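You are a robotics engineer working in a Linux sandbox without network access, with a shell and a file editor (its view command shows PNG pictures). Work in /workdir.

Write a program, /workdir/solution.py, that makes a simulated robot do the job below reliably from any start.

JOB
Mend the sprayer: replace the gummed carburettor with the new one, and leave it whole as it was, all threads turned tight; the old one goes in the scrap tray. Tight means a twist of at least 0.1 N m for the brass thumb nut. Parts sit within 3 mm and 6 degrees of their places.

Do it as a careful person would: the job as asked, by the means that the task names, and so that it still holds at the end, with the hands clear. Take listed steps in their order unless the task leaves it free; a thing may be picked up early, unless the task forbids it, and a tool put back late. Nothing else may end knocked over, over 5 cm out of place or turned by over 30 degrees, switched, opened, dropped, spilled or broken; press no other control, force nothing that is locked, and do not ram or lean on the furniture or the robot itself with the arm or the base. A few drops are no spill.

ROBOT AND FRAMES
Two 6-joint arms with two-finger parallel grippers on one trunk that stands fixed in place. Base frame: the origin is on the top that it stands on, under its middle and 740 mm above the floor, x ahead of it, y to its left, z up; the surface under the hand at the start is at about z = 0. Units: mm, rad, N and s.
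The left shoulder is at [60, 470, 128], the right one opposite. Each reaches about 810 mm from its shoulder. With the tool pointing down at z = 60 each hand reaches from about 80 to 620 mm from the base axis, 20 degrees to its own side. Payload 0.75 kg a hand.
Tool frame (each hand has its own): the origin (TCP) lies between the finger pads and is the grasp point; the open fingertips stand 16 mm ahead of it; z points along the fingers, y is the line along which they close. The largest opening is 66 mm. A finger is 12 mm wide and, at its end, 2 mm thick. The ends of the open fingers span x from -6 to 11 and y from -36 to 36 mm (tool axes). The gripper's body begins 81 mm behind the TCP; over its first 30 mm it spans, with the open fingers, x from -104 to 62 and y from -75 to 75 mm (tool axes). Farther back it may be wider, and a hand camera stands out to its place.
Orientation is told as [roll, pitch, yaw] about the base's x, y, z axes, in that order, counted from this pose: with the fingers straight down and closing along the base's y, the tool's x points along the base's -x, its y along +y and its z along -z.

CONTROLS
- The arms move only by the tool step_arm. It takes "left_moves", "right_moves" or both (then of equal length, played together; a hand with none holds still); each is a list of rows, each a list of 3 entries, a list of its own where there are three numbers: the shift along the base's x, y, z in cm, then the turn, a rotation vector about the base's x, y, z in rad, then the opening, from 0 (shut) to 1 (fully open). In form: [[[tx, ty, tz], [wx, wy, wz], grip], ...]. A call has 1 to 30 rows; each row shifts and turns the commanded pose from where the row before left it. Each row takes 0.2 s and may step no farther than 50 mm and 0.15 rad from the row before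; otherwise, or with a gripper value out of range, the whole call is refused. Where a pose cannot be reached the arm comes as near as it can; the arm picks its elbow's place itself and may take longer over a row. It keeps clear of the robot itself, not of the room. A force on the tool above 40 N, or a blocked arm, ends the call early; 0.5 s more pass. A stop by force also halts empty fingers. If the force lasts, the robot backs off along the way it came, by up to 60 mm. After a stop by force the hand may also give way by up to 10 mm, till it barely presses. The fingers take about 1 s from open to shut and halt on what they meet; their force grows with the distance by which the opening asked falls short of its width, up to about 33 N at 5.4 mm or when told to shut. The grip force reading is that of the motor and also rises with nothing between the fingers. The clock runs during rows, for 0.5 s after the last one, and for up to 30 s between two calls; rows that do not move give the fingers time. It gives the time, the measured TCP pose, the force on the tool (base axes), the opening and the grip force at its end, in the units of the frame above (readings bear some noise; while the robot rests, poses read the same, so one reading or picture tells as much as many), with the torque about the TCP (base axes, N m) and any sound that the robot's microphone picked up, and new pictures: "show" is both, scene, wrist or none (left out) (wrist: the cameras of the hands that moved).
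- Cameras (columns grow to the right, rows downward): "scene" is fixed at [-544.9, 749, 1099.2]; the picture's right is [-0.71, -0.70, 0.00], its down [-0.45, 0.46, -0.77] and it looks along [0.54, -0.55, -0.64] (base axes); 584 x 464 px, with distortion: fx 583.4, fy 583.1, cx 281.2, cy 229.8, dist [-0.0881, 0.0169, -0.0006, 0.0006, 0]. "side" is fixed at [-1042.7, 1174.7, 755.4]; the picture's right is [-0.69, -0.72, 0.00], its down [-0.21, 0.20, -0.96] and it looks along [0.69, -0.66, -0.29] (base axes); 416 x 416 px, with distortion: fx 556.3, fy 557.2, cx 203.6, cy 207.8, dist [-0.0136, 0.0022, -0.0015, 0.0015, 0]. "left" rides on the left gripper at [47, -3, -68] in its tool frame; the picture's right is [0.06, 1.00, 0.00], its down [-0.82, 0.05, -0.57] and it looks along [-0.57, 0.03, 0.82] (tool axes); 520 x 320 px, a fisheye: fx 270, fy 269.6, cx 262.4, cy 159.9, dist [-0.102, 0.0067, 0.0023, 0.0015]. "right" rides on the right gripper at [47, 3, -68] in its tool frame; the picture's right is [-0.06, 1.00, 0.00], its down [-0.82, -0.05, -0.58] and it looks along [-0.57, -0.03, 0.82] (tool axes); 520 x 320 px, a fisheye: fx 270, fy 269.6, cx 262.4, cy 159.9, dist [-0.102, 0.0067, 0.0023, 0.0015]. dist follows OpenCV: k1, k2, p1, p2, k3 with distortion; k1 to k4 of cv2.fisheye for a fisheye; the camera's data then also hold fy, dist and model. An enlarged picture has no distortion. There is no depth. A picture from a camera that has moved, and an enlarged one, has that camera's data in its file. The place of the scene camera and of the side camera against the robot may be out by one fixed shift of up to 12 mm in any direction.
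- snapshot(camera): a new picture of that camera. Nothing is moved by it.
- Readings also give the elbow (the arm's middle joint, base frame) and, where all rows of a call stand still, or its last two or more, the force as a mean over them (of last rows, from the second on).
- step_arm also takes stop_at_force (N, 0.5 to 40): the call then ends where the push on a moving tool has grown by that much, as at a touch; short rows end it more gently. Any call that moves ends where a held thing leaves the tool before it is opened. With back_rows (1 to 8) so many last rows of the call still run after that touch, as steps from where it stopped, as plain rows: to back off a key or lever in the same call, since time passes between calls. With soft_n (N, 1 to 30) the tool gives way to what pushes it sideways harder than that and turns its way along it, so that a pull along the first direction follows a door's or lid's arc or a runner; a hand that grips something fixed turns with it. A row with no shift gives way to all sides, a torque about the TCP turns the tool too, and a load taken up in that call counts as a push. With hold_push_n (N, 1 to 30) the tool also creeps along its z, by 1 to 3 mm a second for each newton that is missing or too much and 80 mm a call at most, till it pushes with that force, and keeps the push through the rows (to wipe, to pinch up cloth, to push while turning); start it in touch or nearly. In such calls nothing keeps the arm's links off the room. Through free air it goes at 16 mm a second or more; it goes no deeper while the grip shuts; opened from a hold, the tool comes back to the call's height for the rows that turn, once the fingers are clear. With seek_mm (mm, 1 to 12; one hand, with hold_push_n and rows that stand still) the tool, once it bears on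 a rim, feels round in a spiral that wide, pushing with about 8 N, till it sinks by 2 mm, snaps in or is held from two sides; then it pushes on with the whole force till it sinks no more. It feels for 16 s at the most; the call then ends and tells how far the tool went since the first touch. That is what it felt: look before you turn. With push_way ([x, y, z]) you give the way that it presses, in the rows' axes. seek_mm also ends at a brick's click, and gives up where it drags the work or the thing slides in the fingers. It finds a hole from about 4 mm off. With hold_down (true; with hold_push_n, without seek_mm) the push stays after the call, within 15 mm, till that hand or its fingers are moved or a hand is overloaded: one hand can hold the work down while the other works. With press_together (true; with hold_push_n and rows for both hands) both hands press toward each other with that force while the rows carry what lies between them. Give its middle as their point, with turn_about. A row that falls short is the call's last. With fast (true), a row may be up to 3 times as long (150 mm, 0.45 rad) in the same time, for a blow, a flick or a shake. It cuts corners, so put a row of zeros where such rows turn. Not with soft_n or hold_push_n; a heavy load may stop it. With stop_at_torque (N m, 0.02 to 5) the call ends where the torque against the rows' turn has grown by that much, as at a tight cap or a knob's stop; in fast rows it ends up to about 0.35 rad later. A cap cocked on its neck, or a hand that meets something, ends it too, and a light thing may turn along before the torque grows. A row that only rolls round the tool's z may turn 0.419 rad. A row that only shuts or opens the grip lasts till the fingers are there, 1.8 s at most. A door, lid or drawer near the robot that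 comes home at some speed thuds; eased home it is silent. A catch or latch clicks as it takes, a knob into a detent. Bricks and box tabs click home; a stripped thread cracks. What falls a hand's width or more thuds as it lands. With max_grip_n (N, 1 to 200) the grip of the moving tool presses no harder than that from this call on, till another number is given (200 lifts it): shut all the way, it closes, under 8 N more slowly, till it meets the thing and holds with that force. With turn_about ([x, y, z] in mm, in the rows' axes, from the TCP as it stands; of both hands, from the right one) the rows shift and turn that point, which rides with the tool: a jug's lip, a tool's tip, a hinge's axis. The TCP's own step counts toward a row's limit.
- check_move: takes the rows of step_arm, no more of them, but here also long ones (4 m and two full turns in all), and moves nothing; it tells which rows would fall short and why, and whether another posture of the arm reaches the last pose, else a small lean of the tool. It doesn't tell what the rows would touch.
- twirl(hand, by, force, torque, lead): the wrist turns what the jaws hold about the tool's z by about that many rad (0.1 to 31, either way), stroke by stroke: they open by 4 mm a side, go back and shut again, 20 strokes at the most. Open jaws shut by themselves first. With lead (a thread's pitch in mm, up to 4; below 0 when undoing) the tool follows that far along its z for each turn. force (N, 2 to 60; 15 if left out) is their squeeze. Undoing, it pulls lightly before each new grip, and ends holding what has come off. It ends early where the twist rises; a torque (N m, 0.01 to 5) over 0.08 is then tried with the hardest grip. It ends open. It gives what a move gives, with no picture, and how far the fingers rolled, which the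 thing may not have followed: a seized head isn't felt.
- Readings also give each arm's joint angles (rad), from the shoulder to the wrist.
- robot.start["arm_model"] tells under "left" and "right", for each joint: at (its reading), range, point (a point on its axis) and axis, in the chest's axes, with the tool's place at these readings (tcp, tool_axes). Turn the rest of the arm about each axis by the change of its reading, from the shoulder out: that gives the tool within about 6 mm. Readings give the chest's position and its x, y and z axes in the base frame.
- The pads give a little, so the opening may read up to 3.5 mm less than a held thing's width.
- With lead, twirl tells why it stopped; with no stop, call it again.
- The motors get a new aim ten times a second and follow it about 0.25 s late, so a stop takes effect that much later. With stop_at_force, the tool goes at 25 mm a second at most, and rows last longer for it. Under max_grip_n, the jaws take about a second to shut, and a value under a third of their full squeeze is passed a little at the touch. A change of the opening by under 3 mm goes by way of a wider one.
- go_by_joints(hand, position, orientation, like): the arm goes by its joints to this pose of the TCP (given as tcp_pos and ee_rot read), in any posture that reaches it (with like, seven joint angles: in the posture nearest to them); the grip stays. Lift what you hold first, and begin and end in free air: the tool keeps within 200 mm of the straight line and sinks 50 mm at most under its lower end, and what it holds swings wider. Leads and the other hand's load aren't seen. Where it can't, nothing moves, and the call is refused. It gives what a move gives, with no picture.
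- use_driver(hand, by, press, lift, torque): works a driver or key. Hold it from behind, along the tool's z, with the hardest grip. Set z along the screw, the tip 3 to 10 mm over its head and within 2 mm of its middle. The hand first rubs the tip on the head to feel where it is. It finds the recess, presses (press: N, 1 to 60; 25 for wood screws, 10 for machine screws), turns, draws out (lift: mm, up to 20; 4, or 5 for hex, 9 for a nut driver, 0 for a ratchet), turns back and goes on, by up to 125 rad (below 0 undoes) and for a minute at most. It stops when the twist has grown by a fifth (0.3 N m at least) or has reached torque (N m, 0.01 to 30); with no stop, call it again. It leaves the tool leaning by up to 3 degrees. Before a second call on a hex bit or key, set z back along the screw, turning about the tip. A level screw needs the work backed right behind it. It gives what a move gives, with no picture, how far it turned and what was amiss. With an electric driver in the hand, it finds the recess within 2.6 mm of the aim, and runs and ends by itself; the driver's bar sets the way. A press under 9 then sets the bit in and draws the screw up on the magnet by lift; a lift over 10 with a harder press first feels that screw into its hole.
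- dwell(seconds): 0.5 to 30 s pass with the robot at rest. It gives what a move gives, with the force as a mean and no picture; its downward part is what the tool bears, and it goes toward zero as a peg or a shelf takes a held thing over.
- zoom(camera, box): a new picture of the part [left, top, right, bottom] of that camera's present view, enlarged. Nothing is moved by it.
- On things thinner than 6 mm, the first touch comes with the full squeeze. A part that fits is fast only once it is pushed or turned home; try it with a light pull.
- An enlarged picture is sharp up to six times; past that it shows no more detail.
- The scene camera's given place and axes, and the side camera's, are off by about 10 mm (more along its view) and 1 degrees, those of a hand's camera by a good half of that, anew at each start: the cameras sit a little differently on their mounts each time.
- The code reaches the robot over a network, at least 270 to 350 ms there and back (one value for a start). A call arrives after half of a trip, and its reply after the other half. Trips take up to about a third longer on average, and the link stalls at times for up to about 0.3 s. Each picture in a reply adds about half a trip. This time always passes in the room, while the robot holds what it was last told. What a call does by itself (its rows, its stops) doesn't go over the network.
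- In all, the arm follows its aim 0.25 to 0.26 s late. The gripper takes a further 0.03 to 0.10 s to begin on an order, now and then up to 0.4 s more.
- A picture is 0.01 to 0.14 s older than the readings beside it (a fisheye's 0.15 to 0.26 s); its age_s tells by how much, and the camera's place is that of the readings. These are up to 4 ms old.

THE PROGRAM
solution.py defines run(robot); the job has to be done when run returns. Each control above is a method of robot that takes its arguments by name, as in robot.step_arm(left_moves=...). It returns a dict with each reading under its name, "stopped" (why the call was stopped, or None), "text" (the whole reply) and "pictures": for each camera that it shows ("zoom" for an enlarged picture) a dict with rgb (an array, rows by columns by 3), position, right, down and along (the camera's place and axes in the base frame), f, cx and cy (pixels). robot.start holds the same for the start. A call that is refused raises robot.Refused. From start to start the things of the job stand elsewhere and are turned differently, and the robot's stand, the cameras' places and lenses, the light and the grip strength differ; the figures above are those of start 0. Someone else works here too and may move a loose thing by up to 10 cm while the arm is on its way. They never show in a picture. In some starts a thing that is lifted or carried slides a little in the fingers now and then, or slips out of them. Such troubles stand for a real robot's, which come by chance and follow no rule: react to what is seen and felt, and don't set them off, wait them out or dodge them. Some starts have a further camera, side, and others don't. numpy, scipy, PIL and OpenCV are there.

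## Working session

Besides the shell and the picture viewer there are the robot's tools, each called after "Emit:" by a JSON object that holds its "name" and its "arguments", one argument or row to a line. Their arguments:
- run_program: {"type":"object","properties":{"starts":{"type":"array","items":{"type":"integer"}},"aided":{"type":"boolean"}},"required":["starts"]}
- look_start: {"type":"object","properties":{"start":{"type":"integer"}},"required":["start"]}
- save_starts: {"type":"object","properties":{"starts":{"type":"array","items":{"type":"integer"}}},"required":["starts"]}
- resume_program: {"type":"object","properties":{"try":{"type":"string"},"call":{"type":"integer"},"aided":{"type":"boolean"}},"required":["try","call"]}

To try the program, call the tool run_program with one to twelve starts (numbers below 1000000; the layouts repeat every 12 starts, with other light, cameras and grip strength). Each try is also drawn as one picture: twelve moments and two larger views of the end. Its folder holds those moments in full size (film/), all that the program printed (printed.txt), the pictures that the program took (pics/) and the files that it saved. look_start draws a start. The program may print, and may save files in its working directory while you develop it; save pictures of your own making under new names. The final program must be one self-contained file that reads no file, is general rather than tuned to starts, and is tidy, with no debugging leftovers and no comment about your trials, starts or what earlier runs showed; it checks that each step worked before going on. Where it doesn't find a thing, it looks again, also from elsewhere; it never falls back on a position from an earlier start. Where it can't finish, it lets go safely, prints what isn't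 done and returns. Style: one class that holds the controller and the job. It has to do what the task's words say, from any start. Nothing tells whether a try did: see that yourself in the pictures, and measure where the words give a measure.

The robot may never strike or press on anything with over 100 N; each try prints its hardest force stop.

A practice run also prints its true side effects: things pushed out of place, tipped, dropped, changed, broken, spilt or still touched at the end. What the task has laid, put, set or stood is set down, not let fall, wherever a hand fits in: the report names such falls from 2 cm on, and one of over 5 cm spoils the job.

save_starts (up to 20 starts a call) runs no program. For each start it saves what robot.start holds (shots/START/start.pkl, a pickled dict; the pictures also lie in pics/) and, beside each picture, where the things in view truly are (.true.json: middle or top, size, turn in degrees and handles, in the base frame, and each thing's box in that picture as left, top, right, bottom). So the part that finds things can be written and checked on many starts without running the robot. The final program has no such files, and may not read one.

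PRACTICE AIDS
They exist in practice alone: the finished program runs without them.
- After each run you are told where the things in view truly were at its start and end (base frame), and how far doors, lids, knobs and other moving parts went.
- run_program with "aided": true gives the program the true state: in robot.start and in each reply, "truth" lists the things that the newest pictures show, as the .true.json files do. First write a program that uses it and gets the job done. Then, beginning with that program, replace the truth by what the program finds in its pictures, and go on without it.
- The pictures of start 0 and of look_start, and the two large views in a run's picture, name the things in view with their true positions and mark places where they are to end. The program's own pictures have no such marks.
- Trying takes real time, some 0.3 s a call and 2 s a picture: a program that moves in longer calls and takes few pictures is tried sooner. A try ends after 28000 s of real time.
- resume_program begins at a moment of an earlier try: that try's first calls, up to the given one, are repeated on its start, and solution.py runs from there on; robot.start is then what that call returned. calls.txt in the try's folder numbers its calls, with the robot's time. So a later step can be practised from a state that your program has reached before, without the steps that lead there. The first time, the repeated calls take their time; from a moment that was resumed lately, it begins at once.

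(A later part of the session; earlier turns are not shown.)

```bash
cd /workdir && sed -n 1,520p prog.py
```

```text
"""Mends the sprayer: swaps its gummed carburettor for the new one and puts filter and nuts back."""
from itertools import product
from types import SimpleNamespace

import cv2
import numpy as np
from scipy.spatial.transform import Rotation

# ---------------------------------------------------------------- poses

def pose(p=(0, 0, 0), R=None):
    T = np.eye(4)
    T[:3, 3] = p
    if R is not None:
        T[:3, :3] = R
    return T


def rx(a):
    c, s = np.cos(a), np.sin(a)
    return np.array([[1, 0, 0], [0, c, -s], [0, s, c]])


def ry(a):
    c, s = np.cos(a), np.sin(a)
    return np.array([[c, 0, s], [0, 1, 0], [-s, 0, c]])


def rz(a):
    c, s = np.cos(a), np.sin(a)
    return np.array([[c, -s, 0], [s, c, 0], [0, 0, 1]])


def level(x, y, z, yaw=0.0):
    return pose((x, y, z), rz(yaw))


def yaw_of(T):
    return np.arctan2(T[1, 0], T[0, 0])


def inv(T):
    return pose(-T[:3, :3].T @ T[:3, 3], T[:3, :3].T)


def carry(T, P):
    return np.asarray(P, float) @ T[:3, :3].T + T[:3, 3]


def rotvec(R):
    return Rotation.from_matrix(R).as_rotvec()


def twist(x):
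    return pose(x[:3], cv2.Rodrigues(np.array(x[3:], float))[0])


def untwist(T):
    return np.r_[T[:3, 3], rotvec(T[:3, :3])]


def raised(T, dz):
    return pose((0, 0, dz)) @ T


def unit(v):
    return v / (np.linalg.norm(v, axis=-1, keepdims=True) + 1e-12)


def wrap(a):
    return (a + np.pi) % (2 * np.pi) - np.pi


def apart(A, B):
    return np.linalg.norm(A[:2, 3] - B[:2, 3])


def steps(d, w=(0, 0, 0), pace=25.0):
    """A shift d and a turn w, cut into rows of at most pace."""
    d, w = np.asarray(d, float), np.asarray(w, float)
    n = int(max(np.ceil(np.linalg.norm(d) / pace), np.ceil(np.linalg.norm(w) / 0.145), 1))
    return [(d / n, w / n)] * n


def between(A, B):
    return B[:3, 3] - A[:3, 3], rotvec(B[:3, :3] @ A[:3, :3].T)


# ---------------------------------------------------------------- arm

DOWN = np.diag([-1.0, 1.0, -1.0])
SIDE = {"left": -1, "right": 1}
OTHER = {"left": "right", "right": "left"}
UPPER, CRANK, FORE, HAND = np.hypot(300, 60), np.arctan2(60, 300), 300.0, 199.8
JAWS, TIPS, FOOT = 66.0, 16.0, 568.0
LEAST = np.array([-3.0, -1.75, CRANK + 0.33, -2.0, 0.3, -2.95])
MOST = np.array([3.0, 1.2, 3.0, 2.0, 2.14, 2.95])
SLACK = np.array([0, 0, 0.13, 0, 0.04, 0])
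# Per arm: joint offsets, sag, and the shift and turn of the hand's camera.
ARM_SPREAD = np.r_[[0.025, 0.02, 0.02, 0.04, 0.03, 0.04], [0.008, 0.012, 0.008], [0.4, 0.3, 0.7], [0.005] * 3]


def shoulder(hand):
    return np.array([60.0, -470.0 * SIDE[hand], 128.0])


def forward(hand, q):
    g = SIDE[hand]
    waist = rz(g * q[0])
    elbow = shoulder(hand) + waist @ ry(q[1] + CRANK)[:, 2] * UPPER
    R = waist @ ry(q[1] + q[2])
    wrist = elbow + R[:, 2] * FORE
    R = R @ rz(g * q[3]) @ ry(q[4]) @ rz(g * q[5])
    return pose(wrist + R[:, 2] * HAND, R)


def joints(hand, T):
    g = SIDE[hand]
    d = T[:3, 3] - T[:3, 2] * HAND - shoulder(hand)
    span = min(np.linalg.norm(d), UPPER + FORE - 1e-3)
    waist = np.arctan2(d[1], d[0])
    upper = np.arctan2(np.hypot(d[0], d[1]), d[2])
    upper -= np.arccos((UPPER**2 + span**2 - FORE**2) / (2 * UPPER * span))
    bend = np.pi - np.arccos((UPPER**2 + FORE**2 - span**2) / (2 * UPPER * FORE))
    M = (rz(waist) @ ry(upper + bend)).T @ T[:3, :3]
    return np.array([g * waist, upper - CRANK, bend + CRANK, g * np.arctan2(M[1, 2], M[0, 2]),
                     np.arccos(np.clip(M[2, 2], -1, 1)), g * np.arctan2(M[2, 1], -M[2, 0])])


def downward(x, y, z, yaw=0.0):
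    return pose((x, y, z), rz(yaw) @ DOWN)


def heading(T):
    return np.arctan2(-T[1, 0], -T[0, 0])


def overhang(q):
    """How far from the robot's middle the upper arm stands out sideways when it leans back."""
    return 470 + (17 - 300 * np.sin(q[1])) * np.sin(q[0]) + 42 * abs(np.cos(q[0]))


def joint_error(q, k):
    """How far the joints truly stand from their readings: offsets k[:6], sag k[6:9]."""
    tool = np.sin(q[1] + q[2] + q[4])
    fore = np.sin(q[1] + q[2]) + 0.25 * tool
    upper = fore + 1.5 * np.sin(q[1] + CRANK)
    return k[:6] + np.array([0, k[6] * upper, k[7] * fore, 0, k[8] * tool, 0])


# ---------------------------------------------------------------- cameras

def make_view(picture):
    axes = np.array([picture["right"], picture["down"], picture["along"]]).T
    rgb = np.ascontiguousarray(picture["rgb"])
    soft = cv2.GaussianBlur(np.sqrt(rgb.astype(np.float32) + 8) * 16, (0, 0), 0.8)
    r, g, b = np.moveaxis(np.log(cv2.GaussianBlur(rgb.astype(np.float32), (0, 0), 0.8) + 10), 2, 0)
    return SimpleNamespace(
        tone=np.dstack([r - g, b - g, (r + g + b) / 3]),
        rgb=rgb, gx=cv2.Sobel(soft, cv2.CV_32F, 1, 0) / 8, gy=cv2.Sobel(soft, cv2.CV_32F, 0, 1) / 8,
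        f=np.array([picture["f"], picture.get("fy", picture["f"])]),
        c=np.array([picture["cx"], picture["cy"]]), dist=picture.get("dist"),
        fisheye=picture.get("model") == "fisheye", blind=np.zeros(rgb.shape[:2], bool),
        pose=pose(picture["position"], Rotation.from_matrix(axes).as_matrix()))


def project(view, P):
    k = view.dist
    if view.fisheye:
        r = np.hypot(P[..., 0], P[..., 1]) + 1e-9
        t = np.arctan2(r, P[..., 2])
        u = t * t
        xy = P[..., :2] * (t * (1 + u * (k[0] + u * (k[1] + u * (k[2] + u * k[3])))) / r)[..., None]
    else:
        xy = P[..., :2] / np.maximum(P[..., 2:], 1e-3)
        if k is not None:
            u = np.minimum((xy * xy).sum(-1, keepdims=True), 1.5)
            xy = xy * (1 + u * (k[0] + u * k[1]))
    return xy * view.f + view.c


def sight_line(view, uv):
    want = (np.asarray(uv, float) - view.c) / view.f
    xy = want.copy()
    for _ in range(12):
        if view.fisheye:
            t = np.linalg.norm(xy, axis=-1, keepdims=True) + 1e-9
            ray = np.concatenate([xy * np.sin(t) / t, np.cos(t)], -1)
        else:
            ray = unit(np.concatenate([xy, np.ones_like(xy[..., :1])], -1))
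        xy += want - (project(view, ray) - view.c) / view.f
    return ray


def sample(image, uv, how=cv2.INTER_LINEAR):
    m = uv.reshape(-1, uv.shape[-2], 2).astype(np.float32)
    out = np.concatenate([cv2.remap(image, m[i:i + 30000], None, how) for i in range(0, len(m), 30000)])
    return out.reshape(uv.shape[:-1] + image.shape[2:])


# ---------------------------------------------------------------- shapes and their outlines

def rounded(a, b, r, at=(0, 0)):
    t = (np.linspace(0, np.pi / 2, 6) + np.arange(4)[:, None] * np.pi / 2)
    corners = np.array([[1, 1], [-1, 1], [-1, -1], [1, -1]]) * [a / 2 - r, b / 2 - r]
    return (corners[:, None] + r * np.stack([np.cos(t), np.sin(t)], -1)).reshape(-1, 2) + at


def circle(r, at=(0, 0)):
    t = np.arange(24) * np.pi / 12
    return r * np.c_[np.cos(t), np.sin(t)] + at


def trace(polygon, z, step):
    """Points (first three columns) and directions (last three) along a level polygon."""
    e = np.roll(polygon, -1, 0) - polygon
    ends = np.r_[0, np.cumsum(np.linalg.norm(e, axis=1))]
    n = max(int(ends[-1] / step), 14)
    t = (np.arange(n) + 0.5) * ends[-1] / n
    i = np.searchsorted(ends, t) - 1
    return np.c_[polygon[i] + unit(e[i]) * (t - ends[i])[:, None], np.full(n, z), unit(e[i]), np.zeros(n)]


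def prism(polygon, z0, z1, edges="top bottom side", marks=(), step=2.0, play=0.0):
    """An upright convex solid; edges names the ones that show, marks are openings in its top.

    The first solid of a shape may have play: it can lie that far aside against the others.
    """
    e = unit(np.roll(polygon, -1, 0) - polygon)
    n = np.c_[e[:, 1], -e[:, 0]]
    lines = [np.zeros((0, 6))] + [trace(m, z1, step) for m in marks]
    lines += [trace(polygon, z, step) for z, name in ((z1, "top"), (z0, "bottom")) if name in edges]
    return SimpleNamespace(
        polygon=polygon, lines=np.concatenate(lines), play=play,
        heights=np.arange(z0 + step / 2, z1, step) if "side" in edges else [],
        normals=np.r_[np.c_[n, np.zeros(len(n))], [[0, 0, 1], [0, 0, -1]]],
        offsets=np.r_[(n * polygon).sum(1), z1, -z0])


def nudged(solid, d):
    return SimpleNamespace(polygon=solid.polygon + d, lines=solid.lines + [*d, 0, 0, 0, 0], heights=solid.heights,
                           normals=solid.normals, offsets=solid.offsets + solid.normals[:, :2] @ d)


def wire(lines):
    return SimpleNamespace(polygon=None, lines=lines, heights=[])


def hidden(solid, eye, P, grow=-0.05):
    """Which of the points P the solid hides from the eye."""
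    if solid.polygon is None:
        return np.zeros(len(P), bool)
    rate = (P - eye) @ solid.normals.T
    t = (solid.offsets + grow - solid.normals @ eye) / np.where(rate == 0, 1e-9, rate)
    enter, leave = np.where(rate < 0, t, 0).max(1), np.where(rate >= 0, t, 9).min(1)
    return (enter < leave) & (enter < 1 - 0.3 / np.linalg.norm(P - eye, axis=1))


def outline(view, T, shape):
    """The points and directions of the edges of shape that show when it stands at T in the camera's frame."""
    eye = inv(T)[:3, 3]
    lines = [s.lines for s in shape]
    for s in shape:
        if len(s.heights):
            facing = s.normals[:-2] @ eye > s.offsets[:-2]
            for corner in s.polygon[facing != np.roll(facing, 1)]:
                lines.append(np.array([[*corner, z, 0, 0, 1] for z in s.heights]))
    lines = np.concatenate(lines)
    uv = project(view, carry(T, lines[:, :3]))
    keep = ((uv > 3) & (uv < np.array(view.blind.shape[::-1]) - 4)).all(1)
    lines, uv = lines[keep], uv[keep].astype(int)
    lines = lines[~view.blind[uv[:, 1], uv[:, 0]]]
    for s in shape:
        lines = lines[~hidden(s, eye, lines[:, :3])]
    return lines[:, :3], lines[:, 3:]


def edge_pixels(view, T, P, D):
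    uv = project(view, carry(T, P))
    t = unit(project(view, carry(T, P + 0.2 * D)) - uv)
    return uv, np.stack([t[..., 1], -t[..., 0]], -1)


def edge_strength(view, uv, n, how=cv2.INTER_CUBIC):
    gx, gy = sample(view.gx, uv, how), sample(view.gy, uv, how)
    across = np.linalg.norm(gx * n[..., :1] + gy * n[..., 1:], axis=-1)
    along = np.linalg.norm(gx * n[..., 1:] - gy * n[..., :1], axis=-1)
    return np.maximum(across - 0.5 * along, 0)


def slide(view, T, shape, reach, turns=(0,), scales=(1,)):
    """Poses near T, best first, at which the outline lies on edges after a shift of up to reach pixels."""
    P, D = outline(view, T, shape)
    if len(P) < 12:
        return [T]
    pick = np.linspace(0, len(P) - 1, min(len(P), 90)).astype(int)
    P, D = P[pick], D[pick]
    s = np.arange(-reach, reach + 1, 2.0)
    shifts = np.stack(np.meshgrid(s, s), -1).reshape(-1, 2)
    found = []
    for turn in turns:
        for scale in scales:
            middle = carry(T, P.mean(0))
            T1 = pose(middle * (scale - 1)) @ T @ level(0, 0, 0, turn)
            uv, n = edge_pixels(view, T1, P, D)
            score = np.tanh(edge_strength(view, uv + shifts[:, None], n, cv2.INTER_LINEAR) / 6).mean(1)
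            middle = carry(T1, P.mean(0))
            there = sight_line(view, project(view, middle) + shifts[score.argmax()]) * np.linalg.norm(middle)
            found.append((score.max(), pose(there - middle) @ T1))
    return [T1 for _, T1 in sorted(found, key=lambda f: -f[0])]


def fit(view, T, shape, prior, spread, ranges=(6, 4, 3, 2, 2)):
    """Draws the outline of shape onto the picture's edges; spread is the covariance of the prior pose."""
    stiffness = np.linalg.inv(spread)
    for reach in ranges:
        P, D = outline(view, T, shape)
        if len(P) < 12:
            return SimpleNamespace(T=T, score=0.0, information=np.zeros((6, 6)), doubt=0.0)
        uv, n = edge_pixels(view, T, P, D)
        s = np.arange(-reach - 1.5, reach + 1.51, 0.5)
        profile = edge_strength(view, uv[:, None] + s[:, None] * n[:, None], n[:, None])
        a, b, c = profile[:, :-2], profile[:, 1:-1], profile[:, 2:]
        place = s[1:-1] + np.clip(0.25 * (a - c) / np.minimum(a - 2 * b + c, -1e-6), -0.5, 0.5)
        merit = np.where((b >= a) & (b > c), np.tanh(np.maximum(b - 1, 0) / 6), 0)
        rows = np.arange(len(P))
        for step in range(5):
            moved = [((project(view, carry(T @ twist(e), P)) - uv) * n).sum(1)
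                     for e in np.r_[np.zeros((1, 6)), np.eye(6) * 1e-4]]
            J = (np.array(moved[1:]) - moved[0]).T / 1e-4
            gap = moved[0][:, None] - place
            weight = merit / (1 + (gap / max(reach * 0.5 * 0.85**step, 0.7))**2)**1.5
            best = weight.argmax(1)
            gap, weight = gap[rows, best], weight[rows, best] * 0.25
            information = J.T @ (J * weight[:, None])
            off = untwist(inv(prior) @ T)
            T = T @ twist(-np.linalg.solve(information + stiffness, J.T @ (weight * gap) + stiffness @ off))
    close = abs(gap) < np.maximum(0.6 * view.f[0] / np.linalg.norm(carry(T, P), axis=1), 1)
    good = close & (merit[rows, best] > 0.15)
    return SimpleNamespace(T=T, score=good.mean(), information=information, doubt=off @ stiffness @ off)


def worth(found):
    return found.score - 0.004 * found.doubt


def best_fit(view, starts, shape, prior, spread):
    best = max((fit(view, T, shape, prior, spread) for T in starts), key=worth)
    if shape[0].play:
        fits = []
        for d in ground((0, 0), shape[0].play, shape[0].play / 2).reshape(-1, 2):
            fits.append(fit(view, best.T, [nudged(shape[0], d)] + shape[1:], prior, spread, (4, 2, 2)))
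            fits[-1].doubt += 4 * d @ d
        best = max(fits, key=worth)
    return best


def sigmas(*s):
    return np.diag(np.square(s))


# Straight edges of one finger that the hand's camera sees, from the middle of its gripping face.
FINGER_EDGES = np.array([[[7.6, 0.0, 16.0], [-0.4, 0.0, 16.0]], [[-1.4, 0.04, 14.01], [-25.06, 6.45, -52.76]],
                         [[9.13, 2.25, 14.64], [18.61, 23.8, -33.7]], [[10.8, 5.96, -43.42], [19.44, 7.16, -52.66]],
                         [[16.21, 7.47, -55.8], [2.0, 7.06, -55.91]]])
FINGER_RIM = np.array([[-25.4, 6.5, -53], [-1.4, 0, 14], [-1.4, 0, 16], [9.1, 0, 16], [9.1, 2.3, 16],
                       [18.6, 24, -33.7], [34, 30, -45], [34, 45, -60], [4, 45, -60]])


def finger_shape(opening):
    t = np.linspace(0.03, 0.97, 20)[:, None, None]
    P = (FINGER_EDGES[:, 0] * (1 - t) + FINGER_EDGES[:, 1] * t).reshape(-1, 3) + [0, opening / 2, 0]
    lines = np.c_[P, np.tile(unit(FINGER_EDGES[:, 1] - FINGER_EDGES[:, 0]), (20, 1))]
    return [wire(np.r_[lines, lines * [1, -1, 1, 1, -1, 1]])]


def finger_mask(view, eye, opening):
    mask = np.zeros(view.blind.shape, np.uint8)
    rim = np.linspace(FINGER_RIM, np.roll(FINGER_RIM, -1, 0), 12, axis=1).reshape(-1, 3) + [0, opening / 2, 0]
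    for g in (1, -1):
        cv2.fillPoly(mask, [np.int32(project(view, carry(inv(eye), rim * [1, g, 1])).round())], 1)
    return cv2.dilate(mask, np.ones((7, 7))) > 0


# ---------------------------------------------------------------- finding things by their colours

def ramp(x, low, high):
    return np.clip((x - low) / (high - low), 0, 1) * 2 - 1


def colours(view, bench):
    """How well each pixel matches each colour, from -1 to 1; bench is the tint of the bench in this camera."""
    red, blue, light = np.moveaxis(view.tone, 2, 0)
    glare = ramp(view.rgb[..., 0].astype(np.float32), 215, 245)
    other = np.maximum(ramp(np.linalg.norm(view.tone[..., :2] - bench, axis=2), 0.13, 0.27), glare)
    plain = light[(other < 0) & ~view.blind]
    light = light - np.median(plain if len(plain) > 500 else light)
    window = np.ones((21, 21))
    paper = cv2.morphologyEx(np.minimum(ramp(light, 0.05, 0.35), other), cv2.MORPH_CLOSE, window)
    ink = cv2.dilate(cv2.morphologyEx(light, cv2.MORPH_BLACKHAT, window[:9, :9]), np.ones((41, 41)))
    return {"other": other, "red": ramp(red + np.minimum(blue, 0), 0.25, 0.55), "dark": ramp(-light, 0.1, 0.5),
            "brass": np.maximum(np.minimum(ramp(-blue, 0.25, 0.55), ramp(red + blue, 0.4, 0.1)), glare),
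            "orange": np.minimum(ramp(red, 0.1, 0.35), ramp(-blue, 0.15, 0.45)),
            "print": np.minimum(paper, ramp(ink, 0.15, 0.35))}


def ground(centre, radius, cell):
    s = np.arange(-int(radius / cell), int(radius / cell) + 1) * cell
    return np.stack(np.meshgrid(s, s), -1) + centre


def lookup(view, xy, z):
    """The pixels of the points xy at the height z, and whether the view shows them."""
    P = carry(inv(view.pose), np.concatenate([xy, np.full(xy.shape[:-1] + (1,), z)], -1))
    uv = project(view, P)
    return uv, (sample(np.float32(~view.blind), uv) > 0.99) & (P[..., 2] > 0.45 * np.linalg.norm(P, axis=-1))


def plan(views, colour, xy, z):
    """One colour at the points xy of the level z, as the views show it; 0 where none does."""
    total, count = 0, 0
    for view in views:
        uv, seen = lookup(view, xy, z)
        total, count = total + seen * sample(view.colours[colour], uv), count + seen
    return np.float32(total / np.maximum(count, 1))


def search(views, pattern, centre, radius, cell, turns):
    """The four best level poses of a pattern within radius of centre, each with its score (1 at best).

    A pattern's layers are: colour, height, polygon, width of a rim that lacks the colour, weight.
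    """
    size = max(np.linalg.norm(polygon, axis=1).max() + rim for _, _, polygon, rim, _ in pattern)
    xy = ground(centre, radius + size, cell)
    half = int(size / cell) + 1
    plans = [plan(views, colour, xy, z) for colour, z, *_ in pattern]
    best, turned = np.full(xy.shape[:2], -9.0), np.zeros(xy.shape[:2])
    for turn in turns:
        score = 0
        for layer, (_, _, polygon, rim, weight) in zip(plans, pattern):
            mask = np.zeros((2 * half + 1,) * 2, np.uint8)
            corners = polygon @ rz(turn)[:2, :2].T / cell + half
            cv2.fillPoly(mask, [np.int32(corners * 16)], 1, shift=4)
            kernel = mask / mask.sum()
            if rim:
                around = (cv2.distanceTransform(1 - mask, cv2.DIST_L2, 5) <= rim / cell) & (mask == 0)
                kernel = (kernel - around / around.sum()) / 2
            score = score + weight * cv2.filter2D(layer, -1, kernel)
        best, turned = np.maximum(best, score), np.where(score > best, turn, turned)
    best[np.linalg.norm(xy - centre, axis=2) > radius] = -9
    found = []
    for _ in range(4):
        i = np.unravel_index(best.argmax(), best.shape)
        found.append((level(*xy[i], 0, turned[i]), best[i] / sum(abs(layer[4]) for layer in pattern)))
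        best[np.linalg.norm(xy - xy[i], axis=2) < max(0.4 * size, 20)] = -9
    return found


def patch(x0, x1, y0, y1):
    return np.array([[x0, y0], [x1, y0], [x1, y1], [x0, y1]], float)


def angles(n, span=2 * np.pi):
    return np.arange(n) * span / n


# ---------------------------------------------------------------- room to move

def box(x0, x1, y0, y1, z0, z1, margin=0.0, frame=np.eye(4)):
    low, high = np.array([x0, y0, z0], float), np.array([x1, y1, z1], float)
    return SimpleNamespace(T=frame @ pose((low + high) / 2), half=(high - low) / 2, margin=margin)


def placed(T, boxes):
    return [SimpleNamespace(T=T @ b.T, half=b.half, margin=b.margin) for b in boxes]


def skin(b, n=3):
    s = np.linspace(-1, 1, n)
    return carry(b.T, np.stack(np.meshgrid(s, s, s), -1).reshape(-1, 3) * (b.half + b.margin))


def distance(boxes, P):
    """How far each of the points P lies from the nearest box."""
    T = np.array([b.T for b in boxes])
    d = abs((P - T[:, None, :3, 3]) @ T[:, :3, :3]) - np.array([b.half for b in boxes])[:, None]
    d = np.linalg.norm(np.maximum(d, 0), axis=2) + np.minimum(d.max(2), 0)
    return (d - np.array([b.margin for b in boxes])[:, None]).min(0)


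def covered(view, boxes):
    """The pixels that the boxes cover."""
    mask = np.zeros(view.blind.shape, np.uint8)
    for b in boxes:
        P = carry(inv(view.pose), skin(b, 7))
        P = P[P[:, 2] > 0.3 * np.linalg.norm(P, axis=1)]
        if len(P):
            cv2.fillConvexPoly(mask, cv2.convexHull(np.int32(project(view, P))), 1)
    return mask > 0


# Balls (x, y, z, radius) that fill a finger, from its gripping face, and the rest of the hand.
FINGER = np.array([[3.5, 1, 12, 5], [3, 3, 0, 8], [2, 6, -15, 12], [0, 10, -35, 18], [0, 8, -60, 24]])
PALM = np.array([[0, y, -88, 28] for y in (-52, -26, 0, 26, 52)]
                + [[51, 0, -83, 16], [-82, 0, -121, 33], [0, 0, -130, 36], [0, 0, -175, 36]])


def arm_balls(hand, T, opening, q):
    finger = FINGER + [0, opening / 2, 0, 0]
    balls = np.r_[finger, finger * [1, -1, 1, 1], PALM]
    elbow = shoulder(hand) + rz(SIDE[hand] * q[0]) @ ry(q[1] + CRANK)[:, 2] * UPPER
    forearm = np.linspace(carry(T, (0, 0, -HAND)), elbow, 12)
    return np.r_[carry(T, balls[:, :3]), forearm], np.r_[balls[:, 3], [30] * 12]


ROBOT = [box(-38, 38, -38, 38, 0, 32, 10), box(-15, 15, -15, 15, 0, 70, 20),
         box(0, 0, 0, 0, 0, 510, 24, pose((0, 0, 75), ry(-0.319)))]
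ROBOT += [box(0, 120, y - 60, y + 60, 0, top, margin) for y in (-470, 470) for top, margin in ((0, 45), (150, 18))]
```

```bash
cd /workdir && sed -n 520,1000p prog.py
```

```text
# ---------------------------------------------------------------- the things; each frame lies in the thing's underside

STUD = 22.0
CARB_Z, HOUSING_Z, COVER_Z, NUT_Z, STUD_TIP = 142.0, 172.0, 184.0, 204.0, 213.0
THREAD = 6.0


def holes(r):
    return [circle(r, (x, 0)) for x in (-STUD, STUD)]


def nut_shape(z=0.0, x=0.0):
    return [prism(circle(9.6, (x, 0)), z + 3, z + 14.6, "top side", step=1.5)]


def cover_shape(z=0.0):
    slots = [rounded(3, 30, 1.45, (x, 0)) for x in (-8.1, -2.7, 2.7, 8.1)]
    return [prism(rounded(76, 56, 7.5), z, z + 20, marks=slots + holes(3.35))]


def housing_shape(z=0.0):
    foam = prism(rounded(66, 46, 4.2), z + 3.5, z + 24.5, "top side", marks=holes(4.4), play=1.8)
    return [foam, prism(rounded(76, 56, 7.5), z, z + 12)]


def carb_shape(z=0.0):
    return [prism(rounded(57, 31.9, 5.8), z, z + 30, marks=holes(3.35) + [circle(7.5)], step=1.5),
            prism(rounded(31, 4, 0.1, (0, -18)), z + 2, z + 28, ""),
            prism(circle(8.5, (0, -25)), z + 7, z + 23, "")]


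def flange_shape(z):
    return [prism(rounded(60, 36, 7), z - 8, z, "top", marks=[circle(7.5)], step=1.5)]


def stud_shape(z, length):
    return [prism(hole, z, z + length - 1.2, "top side", step=1.2) for hole in holes(2.5)]


ENGINE = [box(*sides, 0, top) for *sides, top in (
    (-88, 94, -51, 92, 10), (33, 63, -46, 122, 143), (63, 76, 0, 80, 118), (-75, 35, -5, 92, 122),
    (-44, 34, -66, 0, 106), (-12, 62, -88, -45, 85))]
ENGINE_FAR = [("brass", 212, hole, 0, 0.5) for hole in holes(9)] + [
    ("dark", 195, patch(-36, 36, -26, 26), 0, 1), ("dark", 80, patch(-70, 30, 10, 85), 0, 1),
    ("red", 80, patch(-40, 30, -62, -20), 0, 1.5), ("red", 80, patch(-70, 63, 20, 110), 0, -0.7),
    ("other", 70, patch(-70, 63, -60, 100), 0, 1)]
ENGINE_TOP = [("brass", 217, hole, 6, 1) for hole in holes(9.5)] + [("other", 204, patch(-38, 38, -28, 28), 0, 0.5)]
COWL = [("red", 106, patch(-40, 30, -62, -30), 0, 1)]


def grasps(width, tips, yaws, leans=(0,), shifts=(0,), handy=False, back=3.0):
    """Ways to take a part, with the fingertips that high and shifted along it; a handy one also serves to fit it."""
    return [SimpleNamespace(T=downward(x, 0, tips, yaw) @ pose(R=ry(lean)) @ pose((-back, 0, -TIPS)),
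                            width=width, jaws=min(width + 22, JAWS), handy=handy)
            for x in shifts for lean in leans for yaw in yaws]


def make_nut(x):
    return SimpleNamespace(
        name="thumb nut", kind="nut", at="engine", seat=level(x, 0, NUT_Z), shape=nut_shape, turns=[0.0], height=15,
        boxes=[box(-3, 3, -3, 3, 7, 8, 7)],
        pattern=[("brass", 14, circle(9.5), 8, 1), ("other", 10, circle(11), 10, 1)],
        grasps=grasps(18.3, 4, angles(12), handy=True, back=1) + grasps(18.3, 5, angles(12), (0.4, -0.4)))


def make_shell(name, seat, shape, height, hollow, tips, pattern):
    """A half of the air filter; hollow is how high its holes begin, and tips how high the fingers end."""
    return SimpleNamespace(
        name=name, kind="shell", at="engine", seat=level(0, 0, seat), shape=shape, turns=angles(18, np.pi),
        height=height, hollow=hollow, boxes=[box(-33, 33, -23, 23, 5, height - 5, 5)], pattern=pattern,
        grasps=grasps(55.4, tips, angles(2), handy=True)
        + grasps(55.4, tips + 2.5, angles(2), (0, 0.3, -0.3, 0.55, -0.55), (0, 18, -18)))


def make_cover():
    pattern = [("other", 17, patch(-38, 38, -28, 28), 14, 1), ("brass", 20, patch(-30, 30, -20, 20), 0, -0.3)]
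    return make_shell("filter cover", COVER_Z, cover_shape, 20, 12.5, 4.5, pattern)


def make_housing():
    pattern = [("other", 16, patch(-38, 38, -28, 28), 14, 0.5), ("brass", 23, patch(-33, 33, -23, 23), 12, 1)]
    return make_shell("filter housing with its foam", HOUSING_Z, housing_shape, 24.5, 0, 1.0, pattern)


def make_carb(name, at, bulb):
    return SimpleNamespace(
        name=name, kind="carb", at=at, seat=level(0, 0, CARB_Z), shape=carb_shape, turns=angles(36),
        height=30, hollow=0, boxes=[box(-24, 24, -14, 19, 5, 25, 5), box(-2, 2, -26, -20, 13, 17, 7)],
        pattern=[("other", 26, patch(-28, 28, -18, 19), 16, 1), (bulb, 18, circle(6.5, (0, -27)), 0, 0.4)],
        grasps=grasps(56.3, 12, (np.pi / 2, -np.pi / 2), (0, 0.2, -0.2, 0.4, -0.4), handy=True)
        + grasps(56.3, 14, (np.pi / 2, -np.pi / 2), (0.6, -0.6)))


def make_tray():
    return SimpleNamespace(
        name="scrap tray", kind="tray", at="lost", turns=angles(24, np.pi), height=24,
        pattern=[("red", 20, patch(-70, 70, -60, 60), 16, 1)],
        boxes=[box(x - 2, x + 2, -60, 60, 0, 24) for x in (-68, 68)] + [box(-70, 70, y - 2, y + 2, 0, 24) for y in (-58, 58)])


def make_leaflet():
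    def strip(colour, x0, x1, z, weight):
        return colour, z, patch(x0, x1, 0.728 * z - 108, 0.728 * z - 84), 0, weight

    face = [strip("other", -210, 210, 25, 1)] + [strip("print", -210, 210, z, 0.7) for z in (80, 160, 230)]
    ends = [strip("print", x - 16, x + 16, z, -0.25) for z in (20, 120, 220) for x in (-232, 232)]
    edges = [("other", 0, patch(-210, 210, -122, -100), 0, -1.5), ("print", 265, patch(-210, 210, 110, 140), 0, -1)]
    return SimpleNamespace(
        name="leaflet", kind="leaflet", at="lost", turns=angles(72), pattern=face + ends + edges,
        boxes=[box(-210, 210, 0, 0, 0, 328, 12, pose((0, -96, 0), rx(-0.63))), box(-210, 210, 40, 96, 0, 200, 12)])


def lying(part, T):
    """The pose of the part on the bench under T."""
    return level(*T[:2, 3], 0, yaw_of(T) if len(part.turns) > 1 else 0)


ROOM = 18.0
HOVER = 100.0
STROKE = 5.6
NUT_GRIP = 30.0
TIGHT = 0.16


class Mechanic:
    """Drives both arms through the job.

    The arms' readings are off by millimetres and degrees, so each picture of a known shape also updates a belief
    about those errors and about the engine's place; all poses here are true poses under that belief.
    A thing is at the "engine", on the "bench" (T in the base frame), in a hand (T in the tool's frame),
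    in the "tray", or "lost" (T is where it was last).
    """

    def __init__(self, robot):
        self.robot = robot
        self.now = robot.start
        self.grip = {hand: 1.0 for hand in SIDE}
        self.told = {hand: DOWN for hand in SIDE}
        self.mount, self.tints, self.glimpses = {}, {}, {}
        self.edge = {hand: FOOT for hand in SIDE}
        self.belief = np.zeros(33)
        self.spread = sigmas(*ARM_SPREAD, *ARM_SPREAD, 0, 0, 0)
        self.main = None
        self.hold = {}
        self.slack = SLACK
        self.troubled = False
        self.overview, self.taken, self.mistaken = [], [], []
        self.nuts = [make_nut(-STUD), make_nut(STUD)]
        self.cover, self.housing = make_cover(), make_housing()
        self.old = make_carb("gummed carburettor", "engine", "other")
        self.new = make_carb("new carburettor", "lost", "orange")
        self.tray, self.leaflet = make_tray(), make_leaflet()
        self.parts = [self.old, self.new, self.housing, self.cover, *self.nuts]
        self.things = self.parts + [self.tray, self.leaflet]

    # ------------------------------------------------------------ the job

    def jobs(self):
        first, second = self.nuts
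        return [("find the sprayer", self.survey),
                ("take off the first nut", self.park, first),
                ("take off the second nut", self.park, second),
                ("take off the filter cover", self.park, self.cover),
                ("take off the filter housing", self.park, self.housing),
                ("put the gummed carburettor in the scrap tray", self.scrap, self.old),
                ("fit the new carburettor", self.slide_on, self.new),
                ("refit the filter housing", self.slide_on, self.housing),
                ("refit the filter cover", self.slide_on, self.cover),
                ("tighten the first nut", self.screw_on, first),
                ("tighten the second nut", self.screw_on, second)]

    def work(self):
        jobs = self.jobs()
        while jobs and self.persist(*jobs[0]):
            jobs.pop(0)
        for hand in SIDE:
            self.persist(f"clear the {hand} hand", self.clear, hand)
        print("Not done: " + "; ".join(job[0] for job in jobs) if jobs else "The sprayer is mended.")

    def persist(self, what, step, *things):
        for _ in range(8):
            try:
                if self.troubled:
                    self.troubled = False
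                    self.recover()
                step(*things)
                return True
            except (RuntimeError, self.robot.Refused) as trouble:
                self.troubled = True
                print(f"Trying to {what}: {trouble}")
        return False

    def recover(self):
        """Opens each hand that has no part firmly in it, and lifts the hands clear."""
        for hand in SIDE:
            part = self.load(hand)
            if part and not self.holds(hand):
                self.lose(part)
            if not self.load(hand):
                self.play(hand, [min(max(self.opening(hand) + 14, 36), JAWS)], max_grip_n=200)
            here = self.tool(hand)
            self.rise(hand, 280 if apart(here, self.engine()) < 50 else 140)

    def clear(self, hand):
        part = self.load(hand)
        if part:
            self.set_down(part, self.free_spot(part))
        self.rest(hand)

    def park(self, part):
        if part.at == "lost":
            self.seek(part)
        if part.at == "engine":
            self.take_off(part)
        if part.at in SIDE:
            self.set_down(part, self.free_spot(part))

    def scrap(self, part):
        for _ in range(4):
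            if self.tray.at == "lost":
                self.seek(self.tray)
            rooms = {hand: self.tray_spot(hand, part, inv(part.grasps[0].T))[0] for hand in SIDE}
            hand = self.main if rooms[self.main] > 0.6 * ROOM else max(SIDE, key=rooms.get)
            self.fetch(hand, part)
            if part.at == "tray":
                return
            spot = self.tray_spot(hand, part, part.T)[1]
            self.travel(hand, self.hover(hand, spot @ inv(part.T)))
            if self.stays(self.tray, self.look(hand)):
                self.set_down(part, spot)
                if part.at == "tray":
                    return
        raise RuntimeError("the scrap tray is not where it was")

    def slide_on(self, part):
        """Lowers a part with two holes over the studs till it rests on its seat."""
        hand = self.main
        self.fetch(hand, part)
        if part.at == "engine":
            return
        if part.kind == "shell" and not self.reaches(hand, self.engine(250) @ inv(part.T)):
            part.T = part.T @ level(0, 0, 0, np.pi)
        self.travel(hand, self.engine(250) @ inv(part.T))
        entry = STUD_TIP - part.hollow
        for shift in ((0, 0), (0, 0), (0, 1.5), (0, -1.5), (1.5, 0), (-1.5, 0)):
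            self.check_hold(part)
            self.aim(hand, self.engine(entry + 4) @ pose((*shift, 0)) @ inv(part.T), 0.6)
            if self.lower(part, entry - 12, touch=False) < 6:
                self.lower(part, part.seat[2, 3], 10)
                self.check_hold(part)
                if self.height(part) < part.seat[2, 3] + 4:
                    break
            self.play(hand, steps((0, 0, STUD_TIP + 24 - self.height(part)), pace=5))
        else:
            self.set_down(part, self.free_spot(part))
            raise RuntimeError(f"the {part.name} does not go over the studs")
        self.release(part, "engine")
        self.rise(hand, 250)
        if not self.inspect(hand):
            part.at = "lost"
            raise RuntimeError(f"the {part.name} is not seen on its seat")

    def screw_on(self, nut):
        hand = self.main
        self.fetch(hand, nut)
        if nut.at == hand:
            self.start_thread(nut)
        for _ in range(3):
            self.run_down(nut)
            if self.tighten(nut):
                break
        else:
            raise RuntimeError("the nut does not get tight")
        self.rise(hand, 260)
        if not self.confirms(lambda: self.inspect(hand) and self.sits(nut)):
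            raise RuntimeError("the nut is not down on the cover")

    # ------------------------------------------------------------ nuts

    def wound(self, T, way):
        """The tool's pose over the part at T with the wrist wound back for a stroke in (1) or out (-1)."""
        hand = self.main
        out = T[:2, 3] - shoulder(hand)[:2]
        return downward(*T[:3, 3], np.arctan2(out[1], out[0]) + way * STROKE / 2)

    def over_nut(self, nut, way, risen=0.0):
        return self.wound(raised(self.engine() @ nut.seat, 21 + risen), way) @ pose((-1, 0, 0))

    def roll(self, hand, angle, pace=0.41):
        n = int(abs(angle) / pace) + 1
        return [(np.zeros(3), self.told[hand][:, 2] * angle / n)] * n

    def wind_back(self, nut, way):
        """Lets go of the nut and winds the wrist back for the next stroke, centred again if it has rolled aside."""
        hand = self.main
        here, stud = self.tool(hand), self.engine() @ nut.seat
        if apart(here, stud) > 3.5:
            self.play(hand, [30])
            self.aim(hand, downward(*stud[:2, 3], here[2, 3], heading(here)), 1.2, 4)
        angle = -way * STROKE / 2 - SIDE[hand] * joints(hand, self.reading(hand))[5]
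        self.play(hand, [30] + self.roll(hand, angle))

    def comes_off(self):
        """Pulls lightly on the held nut; where it stays, the hand goes back."""
        hand = self.main
        z = self.tool(hand)[2, 3]
        for pull in (10, 4):
            self.play(hand, steps((0, 0, pull), pace=4))
        if self.tool(hand)[2, 3] > z + 4.5:
            return True
        self.play(hand, steps((0, 0, -14), pace=4))
        return False

    def unscrew(self, nut):
        hand = self.main
        for stroke in range(12):
            self.grasp(hand, nut.grasps[0])
            self.play(hand, self.roll(hand, -STROKE))
            if stroke >= 5 and self.comes_off():
                return
            self.wind_back(nut, -1)
            if stroke == 3:
                self.aim(hand, self.over_nut(nut, -1, 3.5), 0.8)
        raise RuntimeError("the nut does not come off")

    def start_thread(self, nut):
        hand = self.main
        stud = self.engine() @ nut.seat
        self.travel(hand, self.wound(raised(stud, 66), 1))
        for _ in range(3):
            self.check_hold(nut)
            if np.linalg.norm(nut.T[:2, 3] - [1, 0]) > 2.5 or -nut.T[2, 2] < np.cos(0.1):
                break
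            self.inspect(hand)
            stud = self.engine() @ nut.seat
            self.aim(hand, self.wound(raised(stud, STUD_TIP + 3 - NUT_Z), 1) @ pose(-nut.T[:3, 3]), 0.5)
            self.lower(nut, NUT_Z + THREAD, 6)
            self.play(hand, self.roll(hand, STROKE))
            if not self.comes_off():
                nut.at = "engine"
                return
            self.rise(hand, 260)
            self.play(hand, self.roll(hand, -STROKE))
        self.set_down(nut, self.free_spot(nut))
        raise RuntimeError("the nut does not take the thread")

    def run_down(self, nut):
        """Turns the nut in till the twist grows, at half the pace where it may seat."""
        hand = self.main
        if apart(self.tool(hand), self.engine() @ nut.seat) > 5 or self.tool(hand)[2, 3] > NUT_Z + 35:
            self.reach_for(nut, lambda: self.over_nut(nut, 1, 2))
        for stroke in range(8):
            self.wind_back(nut, 1)
            if stroke in (1, 4):
                self.aim(hand, self.over_nut(nut, 1, 2.5), 0.8, 2)
            self.grasp(hand, nut.grasps[0], NUT_GRIP)
            if self.play(hand, self.roll(hand, STROKE, 0.41 if 0 < stroke < 4 else 0.2), stop_at_torque=0.12):
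                return

    def tighten(self, nut):
        """Turns the seated nut on in small steps; tells whether the twist gets TIGHT above the wrist's friction."""
        hand = self.main

        def step():
            self.play(hand, self.roll(hand, 0.06))
            return self.now[hand + "_ft_torque"][2]

        self.wind_back(nut, 1)
        self.aim(hand, self.over_nut(nut, 1, 2), 0.8, 2)
        idle = np.mean([step() for _ in range(5)][1:])
        self.grasp(hand, nut.grasps[0], NUT_GRIP)
        firm = 0
        for _ in range(16):
            firm += step() - idle > TIGHT
            if firm == 3:
                break
        self.play(hand, [36])
        return firm == 3

    # ------------------------------------------------------------ taking and putting

    def load(self, hand):
        return next((part for part in self.parts if part.at == hand), None)

    def holds(self, hand, within=5):
        return abs(self.opening(hand) - self.hold[hand].width) < within

    def height(self, part):
        return (self.tool(part.at) @ part.T)[2, 3]

    def lose(self, part):
        part.at, part.T = "lost", lying(part, self.tool(part.at) @ part.T)

    def fetch(self, hand, part):
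        """Gets the part into that hand; where it lies awkwardly, either hand first moves it to a better place.

        A lost part that turns up where it is meant to go is left there.
        """
        enough = 0.5 * ROOM
        for _ in range(10):
            if part.at == "lost":
                self.seek(part)
            if part.at == ("tray" if part is self.old else "engine"):
                return
            if part.at == hand and self.serves(part, self.hold[hand]):
                return
            if part.at in SIDE:
                self.set_down(part, self.free_spot(part, hand))
                enough = 0
            elif part.at == "engine":
                self.take_off(part)
            else:
                ways = [(*self.best_grasp(hand, part, part.T, serving=True), hand)]
                if ways[0][0] < enough:
                    ways += [(*self.best_grasp(h, part, part.T), h) for h in (hand, OTHER[hand])]
                self.pick_up(part, *max(ways, key=lambda way: way[0]))
        raise RuntimeError(f"the {part.name} cannot be got hold of")

    def grasp(self, hand, grasp, force=200):
        self.hold[hand] = grasp
        self.play(hand, [0], max_grip_n=force)
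        if not self.holds(hand, 3):
            raise RuntimeError(f"the fingers close to {self.opening(hand):.0f} mm instead of {grasp.width:.0f}")

    def release(self, part, at):
        hand = part.at
        part.at, part.T = at, lying(part, self.tool(hand) @ part.T)
        self.play(hand, [self.hold[hand].jaws])

    def check_hold(self, part):
        """Measures how the part lies midway between the fingers: it can slide along them and turn about their line."""
        hand = part.at
        if not self.holds(hand):
            raise RuntimeError(f"the {part.name} has left the fingers")
        view = self.look(hand, load=False)
        part.T[1, 3] = 0
        A = np.array([untwist(inv(part.T) @ twist(e) @ part.T) for e in np.eye(6) * 1e-4]).T / 1e-4
        spread = A @ sigmas(2.5, 0.3, 2.5, 0.015, 0.05, 0.02) @ A.T
        shape, rated = part.shape(), []
        for sunk in (0,) if part.kind == "nut" else (0, 5, 10, 15):
            expected = inv(self.eye(hand)) @ part.T @ pose((0, 0, -sunk))
            found = best_fit(view, [expected] + slide(view, expected, shape, 24), shape, expected, spread)
            rated.append((worth(found) - 0.004 * sunk, found))
        best = max(rated, key=lambda r: r[0])[1]
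        if best.score > 0.45:
            part.T = self.eye(hand) @ best.T

    def reach_for(self, part, goal):
        """Brings the open fingers round a part on the engine; goal() is the tool's pose by the newest belief."""
        hand = self.main
        self.grip[hand] = part.grasps[0].jaws / JAWS
        self.travel(hand, raised(goal(), 262 - goal()[2, 3]))
        if not self.confirms(lambda: self.inspect(hand)):
            raise RuntimeError("the engine's top does not look as expected")
        self.close_in(hand, part, goal())

    def close_in(self, hand, part, goal):
        self.go(hand, raised(goal, part.height + 8))
        self.aim(hand, raised(goal, part.height), 0.8, 4)
        self.right_up(hand, goal, 8)
        left = self.tool(hand)[2, 3] - goal[2, 3]
        for short in (4, 0, 0, 0):
            self.play(hand, steps((0, 0, short - left), pace=3), stop_at_force=12)
            before, left = left, self.tool(hand)[2, 3] - goal[2, 3]
            if left < 1.5 or (not short and 0.5 * before < left < 4):
                return
        raise RuntimeError(f"the fingers are held up over the {part.name}")

    def take_off(self, part):
        hand = self.main
        if part.kind == "nut":
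            self.reach_for(part, lambda: self.over_nut(part, -1))
            self.unscrew(part)
            part.at, part.T = hand, pose((0, 0, 18), DOWN)
        else:
            grasp = min(part.grasps[:2], key=lambda g: abs(joints(hand, self.engine(NUT_Z) @ g.T)[5]))
            self.reach_for(part, lambda: self.engine() @ part.seat @ grasp.T)
            self.grasp(hand, grasp)
            part.at, part.T = hand, inv(self.tool(hand)) @ self.engine() @ part.seat
        self.play(hand, steps((0, 0, STUD_TIP + 12 - self.height(part)), pace=5))
```

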